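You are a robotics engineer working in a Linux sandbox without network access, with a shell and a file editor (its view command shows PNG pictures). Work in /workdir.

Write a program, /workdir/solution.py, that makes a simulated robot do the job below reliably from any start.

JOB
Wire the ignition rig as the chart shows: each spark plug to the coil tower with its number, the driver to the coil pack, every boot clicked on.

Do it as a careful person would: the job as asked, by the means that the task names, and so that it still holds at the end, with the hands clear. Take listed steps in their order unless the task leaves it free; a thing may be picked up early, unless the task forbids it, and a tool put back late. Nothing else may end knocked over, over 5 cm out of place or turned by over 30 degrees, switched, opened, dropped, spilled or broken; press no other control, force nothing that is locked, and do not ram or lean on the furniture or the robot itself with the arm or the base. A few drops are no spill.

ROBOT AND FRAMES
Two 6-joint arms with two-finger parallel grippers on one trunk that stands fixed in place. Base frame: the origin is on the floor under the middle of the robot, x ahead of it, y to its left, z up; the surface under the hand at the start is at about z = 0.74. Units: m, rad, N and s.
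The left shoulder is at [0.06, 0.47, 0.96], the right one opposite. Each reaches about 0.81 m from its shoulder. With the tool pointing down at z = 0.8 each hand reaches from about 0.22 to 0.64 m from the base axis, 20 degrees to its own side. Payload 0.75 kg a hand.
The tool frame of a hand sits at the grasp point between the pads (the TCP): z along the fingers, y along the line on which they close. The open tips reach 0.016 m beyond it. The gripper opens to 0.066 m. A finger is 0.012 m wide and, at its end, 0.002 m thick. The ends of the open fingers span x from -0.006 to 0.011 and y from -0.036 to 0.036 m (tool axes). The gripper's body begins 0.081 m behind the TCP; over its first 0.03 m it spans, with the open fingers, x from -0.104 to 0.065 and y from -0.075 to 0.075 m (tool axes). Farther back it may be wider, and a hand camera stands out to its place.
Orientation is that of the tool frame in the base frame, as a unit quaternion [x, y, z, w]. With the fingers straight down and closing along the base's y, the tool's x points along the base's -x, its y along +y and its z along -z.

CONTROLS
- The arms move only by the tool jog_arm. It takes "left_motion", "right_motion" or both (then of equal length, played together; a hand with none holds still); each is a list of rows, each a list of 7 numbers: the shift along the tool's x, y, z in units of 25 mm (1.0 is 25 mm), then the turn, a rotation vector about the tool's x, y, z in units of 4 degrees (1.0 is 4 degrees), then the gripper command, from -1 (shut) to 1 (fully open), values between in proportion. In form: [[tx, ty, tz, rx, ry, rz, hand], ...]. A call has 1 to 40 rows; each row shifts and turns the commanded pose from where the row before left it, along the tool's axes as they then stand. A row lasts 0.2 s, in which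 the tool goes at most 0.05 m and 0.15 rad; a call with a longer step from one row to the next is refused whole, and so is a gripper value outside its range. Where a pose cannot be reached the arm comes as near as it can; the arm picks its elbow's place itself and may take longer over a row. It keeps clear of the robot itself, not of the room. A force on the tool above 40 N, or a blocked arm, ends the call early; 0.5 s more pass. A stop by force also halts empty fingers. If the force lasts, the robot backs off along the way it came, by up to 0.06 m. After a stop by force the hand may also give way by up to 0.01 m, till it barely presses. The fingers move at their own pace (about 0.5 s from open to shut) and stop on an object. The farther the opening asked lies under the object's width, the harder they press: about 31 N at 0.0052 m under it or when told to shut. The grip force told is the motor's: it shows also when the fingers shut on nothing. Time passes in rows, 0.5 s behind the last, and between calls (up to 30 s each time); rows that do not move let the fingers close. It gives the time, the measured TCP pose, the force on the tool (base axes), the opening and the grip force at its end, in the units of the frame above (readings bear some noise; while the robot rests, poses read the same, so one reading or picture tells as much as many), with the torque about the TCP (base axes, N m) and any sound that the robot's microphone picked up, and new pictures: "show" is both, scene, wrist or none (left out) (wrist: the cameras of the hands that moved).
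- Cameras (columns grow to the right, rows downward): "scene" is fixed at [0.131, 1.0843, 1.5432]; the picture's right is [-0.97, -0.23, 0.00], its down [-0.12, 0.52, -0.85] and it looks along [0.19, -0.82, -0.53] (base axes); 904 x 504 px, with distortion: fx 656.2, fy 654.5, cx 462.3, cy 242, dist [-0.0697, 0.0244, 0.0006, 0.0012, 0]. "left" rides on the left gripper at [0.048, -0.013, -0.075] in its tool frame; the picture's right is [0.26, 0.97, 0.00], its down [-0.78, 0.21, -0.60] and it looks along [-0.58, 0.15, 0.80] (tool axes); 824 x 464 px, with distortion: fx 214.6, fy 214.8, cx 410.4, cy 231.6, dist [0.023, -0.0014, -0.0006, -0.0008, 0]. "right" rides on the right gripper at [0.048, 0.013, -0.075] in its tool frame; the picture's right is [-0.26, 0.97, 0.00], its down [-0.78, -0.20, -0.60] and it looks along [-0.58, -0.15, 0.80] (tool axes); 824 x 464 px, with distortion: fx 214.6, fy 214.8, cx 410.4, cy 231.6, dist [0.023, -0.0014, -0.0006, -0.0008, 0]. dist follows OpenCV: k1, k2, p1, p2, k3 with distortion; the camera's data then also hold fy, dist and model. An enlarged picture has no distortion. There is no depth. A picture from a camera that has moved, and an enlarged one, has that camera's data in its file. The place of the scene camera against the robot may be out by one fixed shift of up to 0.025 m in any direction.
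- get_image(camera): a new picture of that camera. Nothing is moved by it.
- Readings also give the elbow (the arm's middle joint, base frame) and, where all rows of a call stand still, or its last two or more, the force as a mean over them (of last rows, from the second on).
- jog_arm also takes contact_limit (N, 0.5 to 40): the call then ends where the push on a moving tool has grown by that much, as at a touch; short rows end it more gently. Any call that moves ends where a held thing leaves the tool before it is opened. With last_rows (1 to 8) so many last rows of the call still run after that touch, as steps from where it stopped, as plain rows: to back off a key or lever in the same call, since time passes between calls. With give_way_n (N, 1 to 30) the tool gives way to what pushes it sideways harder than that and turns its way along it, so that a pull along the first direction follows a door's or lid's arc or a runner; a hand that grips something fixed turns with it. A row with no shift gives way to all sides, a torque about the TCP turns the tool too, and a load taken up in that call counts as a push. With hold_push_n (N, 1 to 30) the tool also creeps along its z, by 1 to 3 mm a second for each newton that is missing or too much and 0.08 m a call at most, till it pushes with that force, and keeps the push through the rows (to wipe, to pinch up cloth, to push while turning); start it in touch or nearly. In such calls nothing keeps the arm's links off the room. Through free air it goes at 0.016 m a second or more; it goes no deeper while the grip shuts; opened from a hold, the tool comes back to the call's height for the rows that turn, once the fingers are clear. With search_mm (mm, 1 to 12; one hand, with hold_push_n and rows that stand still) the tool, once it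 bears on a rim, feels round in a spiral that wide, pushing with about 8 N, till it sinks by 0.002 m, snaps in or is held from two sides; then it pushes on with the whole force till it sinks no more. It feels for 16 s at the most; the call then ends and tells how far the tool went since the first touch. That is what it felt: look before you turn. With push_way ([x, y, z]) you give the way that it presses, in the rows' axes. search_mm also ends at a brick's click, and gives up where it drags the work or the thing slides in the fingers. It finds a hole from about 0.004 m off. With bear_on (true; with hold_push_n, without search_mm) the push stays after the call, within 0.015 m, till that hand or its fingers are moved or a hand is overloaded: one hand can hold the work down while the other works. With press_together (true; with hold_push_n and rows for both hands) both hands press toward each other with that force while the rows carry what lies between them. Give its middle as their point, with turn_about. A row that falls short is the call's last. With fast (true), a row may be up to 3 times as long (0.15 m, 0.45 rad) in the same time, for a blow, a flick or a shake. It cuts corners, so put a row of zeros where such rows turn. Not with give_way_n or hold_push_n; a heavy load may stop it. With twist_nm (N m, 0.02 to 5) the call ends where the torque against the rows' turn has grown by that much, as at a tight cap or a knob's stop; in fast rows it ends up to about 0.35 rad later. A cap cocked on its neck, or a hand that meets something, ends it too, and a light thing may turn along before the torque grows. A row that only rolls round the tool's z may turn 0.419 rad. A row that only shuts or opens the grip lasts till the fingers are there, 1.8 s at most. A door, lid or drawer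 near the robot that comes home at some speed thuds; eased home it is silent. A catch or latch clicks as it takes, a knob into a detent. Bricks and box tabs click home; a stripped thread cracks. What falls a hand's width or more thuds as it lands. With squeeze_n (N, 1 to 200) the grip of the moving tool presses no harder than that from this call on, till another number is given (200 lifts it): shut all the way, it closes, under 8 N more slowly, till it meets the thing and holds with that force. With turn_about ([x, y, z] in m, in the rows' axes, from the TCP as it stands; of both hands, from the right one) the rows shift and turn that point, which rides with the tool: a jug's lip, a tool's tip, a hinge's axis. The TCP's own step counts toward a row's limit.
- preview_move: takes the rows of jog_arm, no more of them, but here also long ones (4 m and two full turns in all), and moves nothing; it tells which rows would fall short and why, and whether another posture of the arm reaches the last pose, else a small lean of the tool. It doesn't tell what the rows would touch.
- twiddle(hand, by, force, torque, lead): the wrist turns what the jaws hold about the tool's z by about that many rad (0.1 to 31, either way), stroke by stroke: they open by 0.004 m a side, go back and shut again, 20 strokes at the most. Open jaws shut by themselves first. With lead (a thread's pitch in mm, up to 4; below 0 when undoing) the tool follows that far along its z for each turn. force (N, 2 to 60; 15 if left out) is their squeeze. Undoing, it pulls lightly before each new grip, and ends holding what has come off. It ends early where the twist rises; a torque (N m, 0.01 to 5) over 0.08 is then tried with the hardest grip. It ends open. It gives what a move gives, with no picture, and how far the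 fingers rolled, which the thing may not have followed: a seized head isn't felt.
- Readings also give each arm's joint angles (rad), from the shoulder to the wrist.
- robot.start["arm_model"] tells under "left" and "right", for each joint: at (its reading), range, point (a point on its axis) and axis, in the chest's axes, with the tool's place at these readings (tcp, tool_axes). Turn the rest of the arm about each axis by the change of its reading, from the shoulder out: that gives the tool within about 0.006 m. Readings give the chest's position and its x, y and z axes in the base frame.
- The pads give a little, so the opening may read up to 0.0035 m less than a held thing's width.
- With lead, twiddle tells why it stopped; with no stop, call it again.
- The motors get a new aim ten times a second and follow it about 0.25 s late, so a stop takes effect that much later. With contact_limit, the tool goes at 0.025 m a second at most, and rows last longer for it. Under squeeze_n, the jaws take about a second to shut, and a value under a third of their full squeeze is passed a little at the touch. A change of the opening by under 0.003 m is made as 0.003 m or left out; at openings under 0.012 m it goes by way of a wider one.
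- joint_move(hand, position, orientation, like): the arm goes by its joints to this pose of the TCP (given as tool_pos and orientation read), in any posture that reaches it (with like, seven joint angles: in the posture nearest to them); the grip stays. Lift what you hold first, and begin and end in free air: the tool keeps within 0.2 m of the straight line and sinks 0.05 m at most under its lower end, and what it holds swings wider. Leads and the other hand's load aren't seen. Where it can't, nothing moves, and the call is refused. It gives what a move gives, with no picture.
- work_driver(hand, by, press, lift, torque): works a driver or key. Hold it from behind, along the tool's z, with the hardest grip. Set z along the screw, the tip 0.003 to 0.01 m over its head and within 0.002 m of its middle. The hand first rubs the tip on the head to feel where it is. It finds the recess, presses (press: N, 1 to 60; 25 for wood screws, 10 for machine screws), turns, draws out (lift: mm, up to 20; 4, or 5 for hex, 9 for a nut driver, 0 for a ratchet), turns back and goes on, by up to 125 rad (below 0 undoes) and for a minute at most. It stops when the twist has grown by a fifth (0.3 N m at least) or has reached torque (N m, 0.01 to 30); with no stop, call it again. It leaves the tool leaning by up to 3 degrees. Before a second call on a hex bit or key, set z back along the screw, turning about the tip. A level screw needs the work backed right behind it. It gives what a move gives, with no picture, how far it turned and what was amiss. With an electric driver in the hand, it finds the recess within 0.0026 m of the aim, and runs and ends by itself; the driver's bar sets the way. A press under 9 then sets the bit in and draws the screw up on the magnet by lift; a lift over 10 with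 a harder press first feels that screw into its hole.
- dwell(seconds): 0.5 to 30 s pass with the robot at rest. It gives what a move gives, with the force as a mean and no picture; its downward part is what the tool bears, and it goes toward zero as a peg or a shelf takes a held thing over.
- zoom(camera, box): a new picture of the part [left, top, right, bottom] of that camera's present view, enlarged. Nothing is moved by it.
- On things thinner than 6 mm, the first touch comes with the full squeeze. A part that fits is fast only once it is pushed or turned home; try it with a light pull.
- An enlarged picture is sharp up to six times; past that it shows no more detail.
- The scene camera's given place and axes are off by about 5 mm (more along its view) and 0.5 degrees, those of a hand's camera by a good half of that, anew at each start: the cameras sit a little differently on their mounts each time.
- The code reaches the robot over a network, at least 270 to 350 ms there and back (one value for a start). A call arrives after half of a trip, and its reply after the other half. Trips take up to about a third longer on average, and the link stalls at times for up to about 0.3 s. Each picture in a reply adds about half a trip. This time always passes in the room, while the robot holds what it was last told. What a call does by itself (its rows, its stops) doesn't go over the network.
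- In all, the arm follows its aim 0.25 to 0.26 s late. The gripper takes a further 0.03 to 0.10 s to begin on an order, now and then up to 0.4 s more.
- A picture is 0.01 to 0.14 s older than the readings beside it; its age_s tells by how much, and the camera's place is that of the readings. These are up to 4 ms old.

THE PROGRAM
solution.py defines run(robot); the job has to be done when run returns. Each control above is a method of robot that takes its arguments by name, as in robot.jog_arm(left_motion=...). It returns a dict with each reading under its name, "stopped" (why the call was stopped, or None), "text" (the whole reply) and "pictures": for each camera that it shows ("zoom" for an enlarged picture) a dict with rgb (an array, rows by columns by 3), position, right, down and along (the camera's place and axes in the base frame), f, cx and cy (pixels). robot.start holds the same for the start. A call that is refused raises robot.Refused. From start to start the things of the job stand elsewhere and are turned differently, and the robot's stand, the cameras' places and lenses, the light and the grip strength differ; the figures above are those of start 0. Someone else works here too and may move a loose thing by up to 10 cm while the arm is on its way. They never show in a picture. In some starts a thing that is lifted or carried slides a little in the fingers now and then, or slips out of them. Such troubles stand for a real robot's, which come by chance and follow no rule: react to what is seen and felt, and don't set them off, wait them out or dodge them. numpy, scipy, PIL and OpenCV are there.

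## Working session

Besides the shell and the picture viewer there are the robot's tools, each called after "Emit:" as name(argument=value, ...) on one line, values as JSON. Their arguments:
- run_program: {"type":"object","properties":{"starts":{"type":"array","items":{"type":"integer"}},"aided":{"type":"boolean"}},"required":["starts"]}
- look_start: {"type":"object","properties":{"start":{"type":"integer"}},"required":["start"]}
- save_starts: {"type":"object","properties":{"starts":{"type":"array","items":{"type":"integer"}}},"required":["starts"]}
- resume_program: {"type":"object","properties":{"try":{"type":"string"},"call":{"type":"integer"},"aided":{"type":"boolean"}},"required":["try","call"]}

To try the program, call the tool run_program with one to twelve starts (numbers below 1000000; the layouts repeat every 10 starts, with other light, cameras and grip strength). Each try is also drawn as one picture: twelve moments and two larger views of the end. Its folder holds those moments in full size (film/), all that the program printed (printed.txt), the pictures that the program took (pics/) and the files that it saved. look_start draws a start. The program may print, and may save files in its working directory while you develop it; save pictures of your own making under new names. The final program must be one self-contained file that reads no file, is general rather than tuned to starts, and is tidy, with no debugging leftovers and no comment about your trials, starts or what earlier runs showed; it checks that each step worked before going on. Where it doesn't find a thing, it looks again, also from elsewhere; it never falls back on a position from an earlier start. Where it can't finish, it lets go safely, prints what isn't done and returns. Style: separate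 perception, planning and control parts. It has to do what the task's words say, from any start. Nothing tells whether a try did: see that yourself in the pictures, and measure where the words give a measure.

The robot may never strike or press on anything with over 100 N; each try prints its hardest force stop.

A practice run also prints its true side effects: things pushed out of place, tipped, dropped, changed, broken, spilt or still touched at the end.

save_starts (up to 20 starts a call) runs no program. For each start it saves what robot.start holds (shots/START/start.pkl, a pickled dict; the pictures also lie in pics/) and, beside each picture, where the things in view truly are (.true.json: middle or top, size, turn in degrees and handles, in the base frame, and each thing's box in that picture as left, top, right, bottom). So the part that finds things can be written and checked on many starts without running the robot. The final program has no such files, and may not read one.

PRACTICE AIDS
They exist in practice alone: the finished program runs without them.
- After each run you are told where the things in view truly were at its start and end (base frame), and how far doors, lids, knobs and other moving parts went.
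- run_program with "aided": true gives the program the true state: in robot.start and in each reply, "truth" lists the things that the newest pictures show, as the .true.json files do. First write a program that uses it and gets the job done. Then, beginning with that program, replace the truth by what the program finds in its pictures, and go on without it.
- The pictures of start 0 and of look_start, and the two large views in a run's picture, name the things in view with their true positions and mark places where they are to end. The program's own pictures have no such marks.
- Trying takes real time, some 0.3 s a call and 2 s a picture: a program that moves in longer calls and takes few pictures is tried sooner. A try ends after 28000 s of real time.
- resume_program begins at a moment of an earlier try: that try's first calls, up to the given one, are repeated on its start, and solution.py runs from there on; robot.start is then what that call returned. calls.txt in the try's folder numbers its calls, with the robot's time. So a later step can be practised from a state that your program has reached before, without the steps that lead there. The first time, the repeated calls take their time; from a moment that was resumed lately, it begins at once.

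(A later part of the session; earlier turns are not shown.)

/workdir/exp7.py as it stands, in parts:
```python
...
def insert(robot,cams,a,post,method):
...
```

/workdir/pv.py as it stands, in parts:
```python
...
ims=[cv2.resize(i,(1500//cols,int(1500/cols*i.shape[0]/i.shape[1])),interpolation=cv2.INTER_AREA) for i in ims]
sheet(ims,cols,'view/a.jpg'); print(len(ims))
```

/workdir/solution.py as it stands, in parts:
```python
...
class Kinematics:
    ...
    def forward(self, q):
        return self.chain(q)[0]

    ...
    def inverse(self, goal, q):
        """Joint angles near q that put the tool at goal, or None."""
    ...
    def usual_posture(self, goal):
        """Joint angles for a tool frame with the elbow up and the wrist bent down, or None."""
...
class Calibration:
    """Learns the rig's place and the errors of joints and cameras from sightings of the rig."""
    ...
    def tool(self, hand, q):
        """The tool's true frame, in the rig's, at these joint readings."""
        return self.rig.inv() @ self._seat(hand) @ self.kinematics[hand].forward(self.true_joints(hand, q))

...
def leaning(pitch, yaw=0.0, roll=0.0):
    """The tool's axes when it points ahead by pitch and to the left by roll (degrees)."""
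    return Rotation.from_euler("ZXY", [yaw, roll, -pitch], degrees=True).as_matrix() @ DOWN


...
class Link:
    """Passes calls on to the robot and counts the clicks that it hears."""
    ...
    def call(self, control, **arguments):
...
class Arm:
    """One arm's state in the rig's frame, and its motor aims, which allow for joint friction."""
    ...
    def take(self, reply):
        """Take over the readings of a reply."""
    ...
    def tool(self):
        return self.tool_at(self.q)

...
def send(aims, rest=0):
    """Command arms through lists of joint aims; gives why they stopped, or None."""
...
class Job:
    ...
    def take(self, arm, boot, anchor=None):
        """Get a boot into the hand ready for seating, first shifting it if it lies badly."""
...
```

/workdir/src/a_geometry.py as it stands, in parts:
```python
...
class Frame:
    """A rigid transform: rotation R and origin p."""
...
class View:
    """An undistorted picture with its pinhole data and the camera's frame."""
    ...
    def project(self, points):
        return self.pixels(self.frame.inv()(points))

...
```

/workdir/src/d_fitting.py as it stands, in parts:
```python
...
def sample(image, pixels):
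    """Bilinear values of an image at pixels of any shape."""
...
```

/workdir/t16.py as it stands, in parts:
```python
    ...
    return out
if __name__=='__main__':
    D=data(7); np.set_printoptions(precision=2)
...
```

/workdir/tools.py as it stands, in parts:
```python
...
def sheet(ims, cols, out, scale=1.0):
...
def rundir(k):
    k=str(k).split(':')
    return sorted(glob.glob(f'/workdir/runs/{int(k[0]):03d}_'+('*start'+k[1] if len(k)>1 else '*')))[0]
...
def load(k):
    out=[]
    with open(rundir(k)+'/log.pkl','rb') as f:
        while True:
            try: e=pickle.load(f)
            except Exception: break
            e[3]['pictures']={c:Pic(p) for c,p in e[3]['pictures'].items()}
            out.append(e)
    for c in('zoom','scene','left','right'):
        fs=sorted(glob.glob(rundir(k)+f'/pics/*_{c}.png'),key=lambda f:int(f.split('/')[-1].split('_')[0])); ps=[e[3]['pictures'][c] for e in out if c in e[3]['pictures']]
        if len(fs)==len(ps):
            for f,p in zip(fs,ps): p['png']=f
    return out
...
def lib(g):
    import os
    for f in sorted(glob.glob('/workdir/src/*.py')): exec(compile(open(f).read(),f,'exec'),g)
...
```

```bash
cd /workdir && cat > t28.py <<'E'
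from tools import *
lib(globals())
import sys
def mosaic(run,start,first=0,res=.00125):
    L=load(f'{run}:{start}'); F={}
    with open(rundir(f'{run}:{start}')+'/frames.pkl','rb') as f:
        while True:
            try: e=pickle.load(f); F[e[0]]=e
            except Exception: break
    ns=[n for n in sorted(F) if n>=first and F[n][2][2]>0.33 and F[n][3] is not None][:4]
    xs,ys=np.meshgrid(np.arange(.08,-.34,-res),np.arange(.56,-.56,-res),indexing='ij'); P=np.dstack([xs,ys,xs*0-.042]); im=np.zeros((*xs.shape,3),np.uint8)
    for k,n in enumerate(ns):
        v=View(L[n][3]['pictures']['zoom']); v.frame=Frame(F[n][1],F[n][2])
        m=((P[...,0]>-.1)==(k>1))&((P[...,1]<0)==(L[n][2]['camera']=='right')); im[m]=sample(v.rgb,v.project(P))[...,::-1][m]
    cv2.putText(im,f'{start} {ns[:1]}',(5,25),0,.8,(0,0,255),2); return im
if __name__=='__main__':
    ims=[mosaic(*map(int,a.split(':'))) for a in sys.argv[1:]]
    sheet(ims,2,'view/a.jpg')
E
python t28.py 10:20 9:21 10:22 10:23 10:24 10:25 10:26 10:27 10:29; cp t28.py mosaic.py
```

```text
(no output)
```

View /workdir/view/a.jpg

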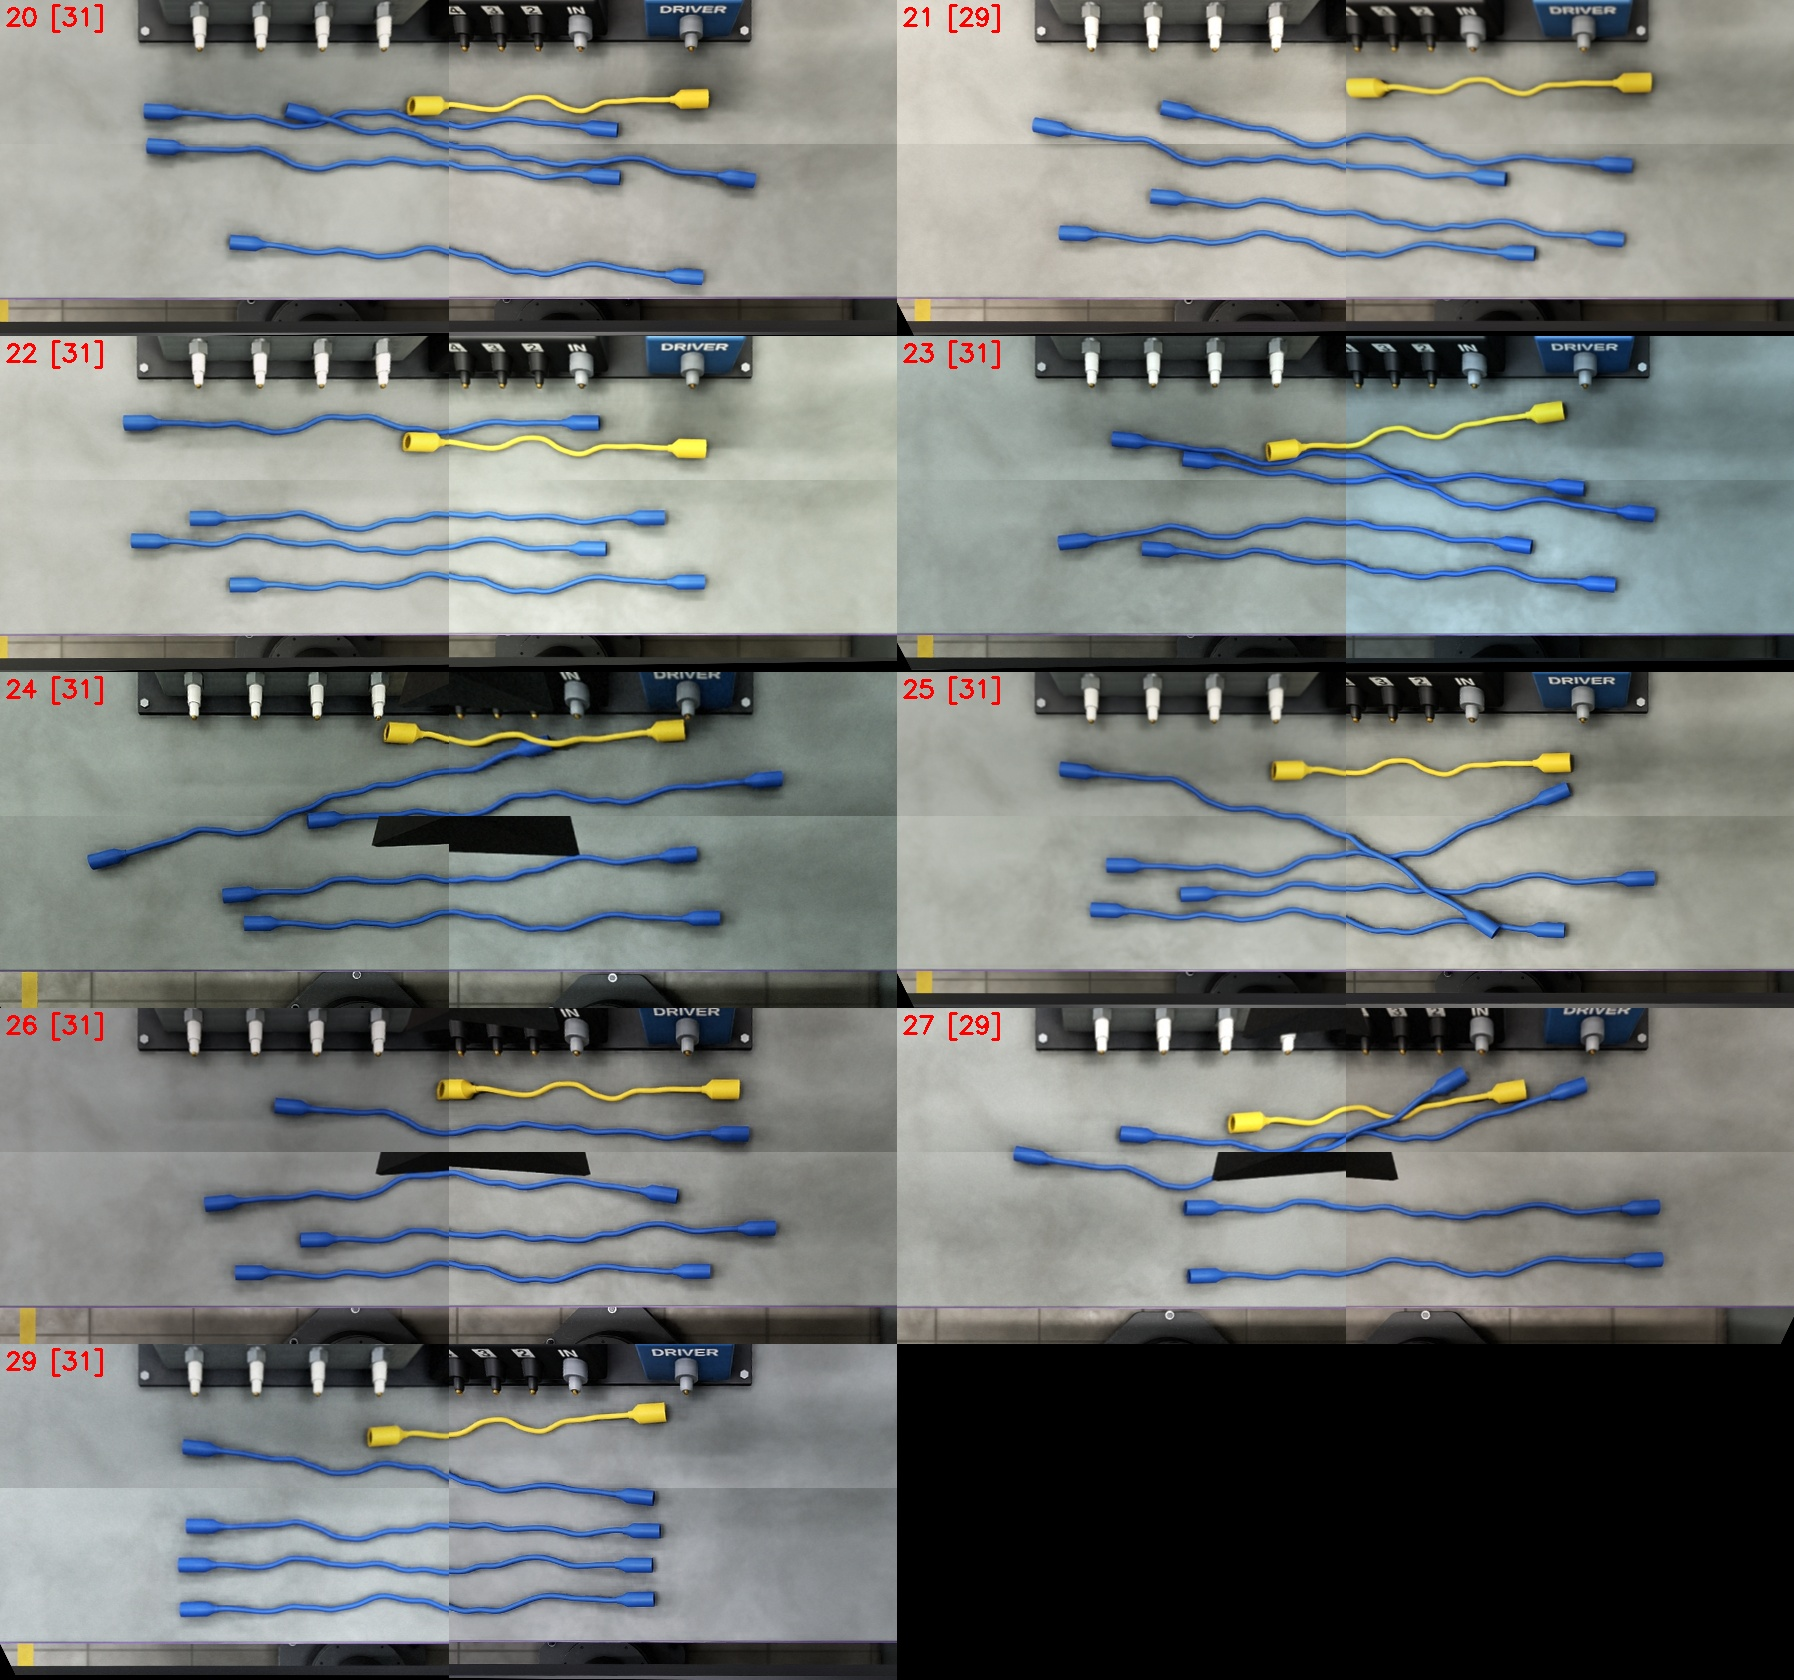

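```bash
cd /workdir && python - <<'E'
from tools import *
seen=set()
for k in ('10:20','10:23','10:24','10:25','11:20','12:20'):
    for n,name,kw,r in load(k):
        for key in r:
            if ('reach' in key or 'stopped in' in key or 'stops so' in key) and (name,key[:12]) not in seen:
                seen.add((name,key[:12])); print(k,n,name,key[:150],':',str(r[key])[:500],'| stopped:',r.get('stopped'))
        if name=='preview_move' and name not in seen: seen.add(name); print(r['text'][:700])
E
```

```text
10:20 286 jog_arm right hand out of reach, approached as far as the arm can : row 3 (row 3: the arm would meet the robot's body; short by 0.003 m and 0.0 rad) | stopped: None
10:20 321 jog_arm stopped in row 3 (right hand) : the held thing left the tool; the commanded pose is now the measured one | stopped: stopped in row 3 (right hand): the held thing left the tool; the commanded pose is now the measured one
10:23 534 jog_arm stops so far : 1, the hardest at 40 N | stopped: stopped in row 1 (right hand): the force on the tool passed its limit at 40 N (the readings are from after the stop); the commanded pose is now the measured oneTraceback (most recent call last):
  File "<stdin>", line 4, in <module>
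  File "/workdir/tools.py", line 22, in load
    with open(rundir(k)+'/log.pkl','rb') as f:
         ~~~~^^^^^^^^^^^^^^^^^^^^^^^^^^^
FileNotFoundError: [Errno 2] No such file or directory: '/workdir/runs/011_start20/log.pkl'
```

```bash
cd /workdir && cat > exp13.py <<'E'

np.set_printoptions(precision=1,suppress=True,linewidth=200)
def run(robot):
    link=Link(robot); cal=Calibration(robot.start); arm=Arm(link,'right',cal); K=arm.kinematics
    def q_of(f): return K.inverse(f,K.usual_posture(f))
    def cycle(q0,tag):
        for s in (1,-1,1,-1):
            send({arm:[q0+s*0.06*np.ones(6)]},rest=1); print(tag,s,(arm.aim-arm.q)*1e3)
    def jm(q):
        f=K.forward(q); t=link.call('dwell',seconds=0.5)['time_s']
        r=link.call('joint_move',hand='right',position=f.p.tolist(),orientation=Rotation.from_matrix(f.R).as_quat().tolist(),like=np.insert(q,2,0).tolist())
        arm.take(r); arm.aim=q.copy(); print('jm',(arm.aim-arm.q)*1e3,r['time_s']-t,r['stopped'],[ (k,str(r[k])[:200]) for k in r if not k.startswith(('left_','right_','chest','text','truth','pict'))])
    B=Frame(leaning(20,-40),(0.36,-0.3,0.92)); q0=q_of(B)
    send({arm:[q0]},rest=1); cycle(q0,'before')
    jm(q0); cycle(q0,'after')
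    jm(arm.aim); cycle(q0,'after same')
    robot.jog_arm(right_motion=[[0.3,0.3,-0.3,0.5,0.5,0.5,1]]); cycle(q0,'desync')
    jm(arm.q.copy()); cycle(q0,'after q')
    C=Frame(leaning(20,-40),(0.30,-0.55,0.775)); q1=q_of(C)
    send({arm:[q1]},rest=1); print(arm.tool.p*1e3); jm(arm.q.copy()); print(arm.tool.p*1e3)
    send({arm:[q0]},rest=1); cycle(q0,'after low')
E
cat src/*.py exp13.py > solution.py; python -c "import solution"
```

```text
(no output)
```

Emit:
run_program(starts=[20], aided=true)

```text
start 20: the program crashed; ended at 44 s after 29 calls; force stops 0; side effects: none; picture: runs/013_start20/film.png
truly, at the start (base frame, m): blue lead middle [0.249, -0.032, 0.745]; blue lead boot middle [0.27, 0.241, 0.749], turned -4.0 degrees; blue lead boot middle [0.228, -0.304, 0.749], turned 175.0 degrees; blue lead middle [0.386, -0.098, 0.745]; blue lead boot middle [0.432, 0.171, 0.75], turned 176.0 degrees; blue lead boot middle [0.351, -0.369, 0.749], turned -6.0 degrees; blue lead middle [0.372, 0.072, 0.745]; blue lead boot middle [0.391, 0.344, 0.749], turned -4.0 degrees; blue lead boot middle [0.353, -0.201, 0.749], turned 176.0 degrees; blue lead middle [0.426, 0.074, 0.745]; blue lead boot middle [0.435, 0.348, 0.749], turned -2.0 degrees; blue lead boot middle [0.413, -0.199, 0.749], turned 171.0 degrees; yellow lead middle [0.445, -0.148, 0.746]; yellow lead boot middle [0.442, 0.015, 0.751], turned -179.0 degrees; yellow lead boot middle [0.45, -0.311, 0.751], turned -179.0 degrees
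truly, at the end (base frame, m): blue lead middle [0.249, -0.032, 0.745]; blue lead boot middle [0.27, 0.241, 0.749], turned -4.0 degrees; blue lead boot middle [0.228, -0.304, 0.749], turned 175.0 degrees; blue lead middle [0.386, -0.098, 0.745]; blue lead boot middle [0.432, 0.171, 0.75], turned 176.0 degrees; blue lead boot middle [0.351, -0.369, 0.749], turned -6.0 degrees; blue lead middle [0.372, 0.072, 0.745]; blue lead boot middle [0.391, 0.344, 0.749], turned -4.0 degrees; blue lead boot middle [0.353, -0.201, 0.749], turned 176.0 degrees; blue lead middle [0.426, 0.074, 0.745]; blue lead boot middle [0.435, 0.348, 0.749], turned -2.0 degrees; blue lead boot middle [0.413, -0.199, 0.749], turned 171.0 degrees; yellow lead middle [0.445, -0.148, 0.746]; yellow lead boot middle [0.442, 0.015, 0.751], turned -179.0 degrees; yellow lead boot middle [0.45, -0.311, 0.751], turned -179.0 degrees
before 1 [ 8.1 12.6 12.4 -1.5  1.8  8.2]
before -1 [ -3.3 -18.8   0.6  -7.3  -9.3  -1.1]
before 1 [-5.9 11.7  7.8  2.3 -2.  -7.4]
before -1 [ -2.8 -17.4 -16.8  -0.9   3.   -8.6]
jm [ 2.4  2.9 -0.1  4.5  7.6  0.4] 1.0 None [('stopped', 'None'), ('time_s', '11.2')]
after 1 [ -3.    7.4 -11.1   0.1   7.5  -6.3]
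after -1 [ -7.4 -27.2 -19.6  -2.3  -4.3 -11.2]
after 1 [  0.   -0.1 -10.1   4.2  13.5  -3.4]
after -1 [ -8.9 -30.  -20.2  -1.2  -0.1 -14.5]
jm [ -3.8 -29.5 -12.2  -1.2   0.2  -1.6] 1.0 None [('stopped', 'None'), ('time_s', '20.1')]
after same 1 [ 4.3  3.3 -3.9  4.7  5.6 -0.5]
after same -1 [ -4.6 -38.3  -4.3  -5.9 -11.   -3.4]
after same 1 [ 5.4 -2.6  2.4  3.5  7.   2.1]
after same -1 [ -2.8 -29.7 -15.5  -2.4  -5.2  -1.4]
desync 1 [-16.7 -25.2  72.7 -60.8 -70.4  -3.5]
desync -1 [-28.7 -63.5  46.3 -49.5 -75.3 -26.5]
desync 1 [-22.6 -15.   68.4 -66.8 -82.2  -9.3]
desync -1 [-29.3 -55.9  63.3 -58.5 -98.4 -17.7]
jm [ 0.2  0.4 -0.3  0.3  1.9 -0.1] 1.0 None [('stopped', 'None'), ('time_s', '36.6')]
after q 1 [ 3.7  0.1 -2.9 -3.   5.3  2.6]
after q -1 [ -2.8 -36.   -7.1  -4.8  -3.6  -0.4]
after q 1 [ 8.1 -1.1  1.   6.2  7.5  1.7]
after q -1 [-13.9 -29.7 -16.7  -3.8  -5.2 -17.8]
Traceback (most recent call last):
  File "solution.py", line 1102, in call
    reply = getattr(self.robot, control)(**arguments)
Refused: row 1 steps farther than a row can; nothing moved

The above exception was the direct cause of the following exception:

Traceback (most recent call last):
  File "solution.py", line 1869, in run
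    send({arm:[q1]},rest=1); print(arm.tool.p*1e3); jm(arm.q.copy()); print(arm.tool.p*1e3)
    ~~~~^^^^^^^^^^^^^^^^^^^
  File "solution.py", line 1235, in send
    reply = next(iter(aims)).link.call("jog_arm", **{name: rows[name][first:first + 40] for name in rows})
  File "solution.py", line 1104, in call
    raise StepFailed(f"{control} was refused: {refusal}") from refusal
<run_path>.StepFailed: jog_arm was refused: row 1 steps farther than a row can; nothing moved
```

```bash
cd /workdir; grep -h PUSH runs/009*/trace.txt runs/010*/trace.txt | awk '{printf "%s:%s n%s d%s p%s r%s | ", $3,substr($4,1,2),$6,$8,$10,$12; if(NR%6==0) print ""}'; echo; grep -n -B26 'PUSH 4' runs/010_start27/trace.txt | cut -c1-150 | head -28
```

```text
3:cl n20 d17.8 p17 r37 | 5:cl n14 d15.2 p16 r33 | 2:cl n16 d17.1 p21 r33 | 6:cl n12 d16.6 p16 r34 | 1:cl n16 d17.4 p18 r33 | 7:cl n13 d15.6 p15 r31 | 
0:cl n15 d17.5 p16 r34 | 4:cl n15 d15.8 p15 r35 | 8:cl n14 d16.5 p17 r31 | 9:cl n11 d15.8 p15 r26 | 3:cl n18 d17.8 p21 r38 | 5:cl n14 d15.3 p16 r33 | 
2:cl n17 d18.2 p19 r35 | 6:cl n16 d15.1 p18 r31 | 1:cl n16 d17.3 p19 r33 | 7:cl n13 d14.9 p13 r33 | 3:cl n17 d16.3 p17 r35 | 5:cl n10 d15.0 p11 r31 | 
2:cl n15 d17.3 p17 r34 | 6:cl n14 d14.9 p16 r34 | 1:cl n15 d17.6 p16 r34 | 7:cl n11 d15.1 p14 r31 | 0:cl n13 d17.2 p17 r32 | 4:cl n12 d16.8 p12 r37 | 
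8:cl n15 d17.5 p18 r35 | 9:cl n12 d16.7 p15 r29 | 3:cl n17 d18.5 p17 r34 | 5:cl n14 d16.3 p15 r32 | 2:cl n16 d16.4 p17 r34 | 6:cl n14 d15.6 p15 r34 | 
1:cl n15 d17.1 p18 r32 | 7:cl n14 d14.9 p15 r33 | 0:cl n14 d15.3 p15 r32 | 4:NO n29 d14.7 p28 r40 | 4:NO n14 d14.4 p17 r38 | 8:cl n20 d17.1 p19 r34 | 
9:cl n11 d16.3 p15 r28 | 3:cl n18 d15.5 p18 r36 | 5:cl n22 d14.2 p23 r39 | 3:cl n14 d17.0 p17 r32 | 5:cl n16 d14.2 p18 r35 | 2:cl n15 d17.2 p16 r34 | 
6:cl n12 d14.8 p16 r31 | 3:cl n20 d16.8 p15 r35 | 5:cl n14 d16.1 p16 r37 | 2:cl n17 d17.7 p15 r36 | 6:cl n10 d15.2 p12 r30 | 1:cl n23 d17.8 p14 r35 | 
7:NO n3 d4.0 p9 r20 | 7:cl n12 d14.5 p16 r36 | 0:cl n18 d17.0 p16 r34 | 4:cl n22 d17.0 p25 r38 | 8:cl n10 d15.5 p14 r28 | 9:cl n11 d16.1 p17 r29 | 
3:cl n21 d15.1 p17 r39 | 5:cl n13 d14.3 p15 r35 | 2:cl n21 d16.9 p18 r36 | 6:cl n10 d15.5 p13 r29 | 1:cl n16 d17.1 p15 r38 | 7:cl n11 d16.7 p14 r32 | 
0:cl n13 d16.5 p15 r36 | 4:cl n14 d15.2 p17 r38 | 8:cl n16 d17.3 p15 r31 | 9:NO n2 d4.2 p10 r7 | 9:NO n1 d1.6 p5 r2 | 9:cl n16 d16.8 p21 r34 | 
3:cl n18 d18.4 p18 r33 | 5:cl n13 d16.0 p13 r34 | 2:cl n16 d17.9 p16 r34 | 6:cl n13 d13.8 p16 r30 | 1:cl n14 d17.9 p18 r34 | 7:cl n12 d13.7 p16 r30 | 
0:cl n16 d18.9 p21 r34 | 4:cl n12 d15.1 p14 r35 | 8:cl n12 d17.2 p17 r29 | 9:cl n17 d16.6 p24 r31 | 
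397-457    send -> ~ [16.7 -0.4 -0.1] [-0.2  0.4] [ 0.9 -1.   1.1] [-0.7 -6.7  4.4 -7.3 -4.3  2. ] 2.0 None
398-457    PUSH 0 click steps 13 depth 16.5 push 15 reading 36 off 1.3 q [ 0.5  0.7  1.4 -0.4  0.9  0.8]
399-460    see_post left 0
400-461     sight_rig -> True [-0.4  0.2 -0.2  0.5 -0.4 -1.1] 16
401-462    see_post -> <b [ 15.4 309.9   0.8] [57  1  0] 0.99>
402-464  finish_lead 4 0
403-464   seat right 4
404-464    seating_roll -> 0
405-466    feel_and_see_held -> True <b [-17.9   1.2  20.6] [-50  -1  28] 0.86> w=0.0176
406-470    sight_rig -> True [-0.6 -0.3  0.  -1.4  0.6  2.1] 17
407-471    feel_and_see_held -> True <b [-18.1   1.2  20.6] [-50  -1  27] 0.77> w=0.0176
408-478    send -> ~ [6.3 1.1 0.8] [0.1 0. ] [-15.6 -13.5   3.1] [ -9.   -1.7  11.8 -11.4  -9.9   2.7] 4.6 None
409-479    send -> ~ [6.7 0.9 0.4] [ 0.  -0.3] [-18.9 -16.    2.6] [-12.5  -3.2  14.  -20.3 -18.7   6.6] 7.8 None
410-480    send -> ~ [7.  0.9 0.5] [-0.  -0.3] [-14.7  -9.6   3.4] [-15.9  -5.3  16.8 -25.9 -25.7   7.9] 10.2 None
411-481    send -> ~ [7.7 1.2 0.4] [-0.3 -0.1] [-11.9  -3.8   3.3] [-19.   -7.3  18.  -29.4 -27.1   2.1] 11.4 None
412-482    send -> ~ [9.3 0.4 0.4] [-0.2  0.1] [-10.1  -1.5   3.5] [-21.5  -8.   15.5 -28.1 -26.7  -1.8] 11.6 None
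413-483    send -> ~ [10.   0.5  0.2] [-0.   0.2] [-27.5 -18.5   3.2] [-26.6  -9.1  13.7 -26.1 -30.8  -4.4] 12.5 None
414-484    send -> ~ [10.6  0.9  0.3] [0.  0.2] [-11.4   1.3   5.2] [-30.4  -5.4  16.9 -26.9 -28.4  -8.7] 12.9 None
415-485    send -> ~ [11.  1. -0.] [0.2 0.2] [-16.8  -1.6   6.5] [-34.4  -5.1  11.6 -26.7 -26.5  -9. ] 13.2 None
416-486    send -> ~ [11.2  0.8 -0.5] [0.6 0.1] [-29.3 -14.1   4.9] [-36.7  -5.1   7.2 -31.6 -25.2   0.2] 14.2 None
417-487    send -> ~ [11.3  0.7 -0.5] [0.6 0. ] [-22.2  -6.6   5.7] [-39.7  -3.    9.8 -35.2 -23.9   2.5] 15.1 None
418-488    send -> ~ [11.6  0.7 -0.7] [ 0.4 -0.1] [-33.4 -16.4   5.1] [-42.6  -5.4  10.4 -39.6 -26.6   5.3] 16.6 None
419-489    send -> ~ [13.5  0.8 -0.5] [0.6 0.3] [-14.6   2.8   4.7] [-44.4  -1.8  17.5 -37.9 -21.4   7. ] 15.9 None
420-490     HEARD snap
421-490    send -> ~ [15.2  0.5 -0.3] [0.4 0.4] [-30.7 -11.8   5.5] [-47.8  -2.   12.5 -34.7 -18.8   3.5] 15.5 None
422-491    send -> ~ [14.7  0.4  0. ] [0.4 0.2] [-11.1 -11.9  -2.4] [ -1.6 -10.5  11.2 -11.9 -10.3   6.9] 3.7 None
423:491    PUSH 4 click steps 14 depth 15.2 push 17 reading 38 off 1.4 q [ 0.8  1.   1.  -0.4  0.9  1. ]
```

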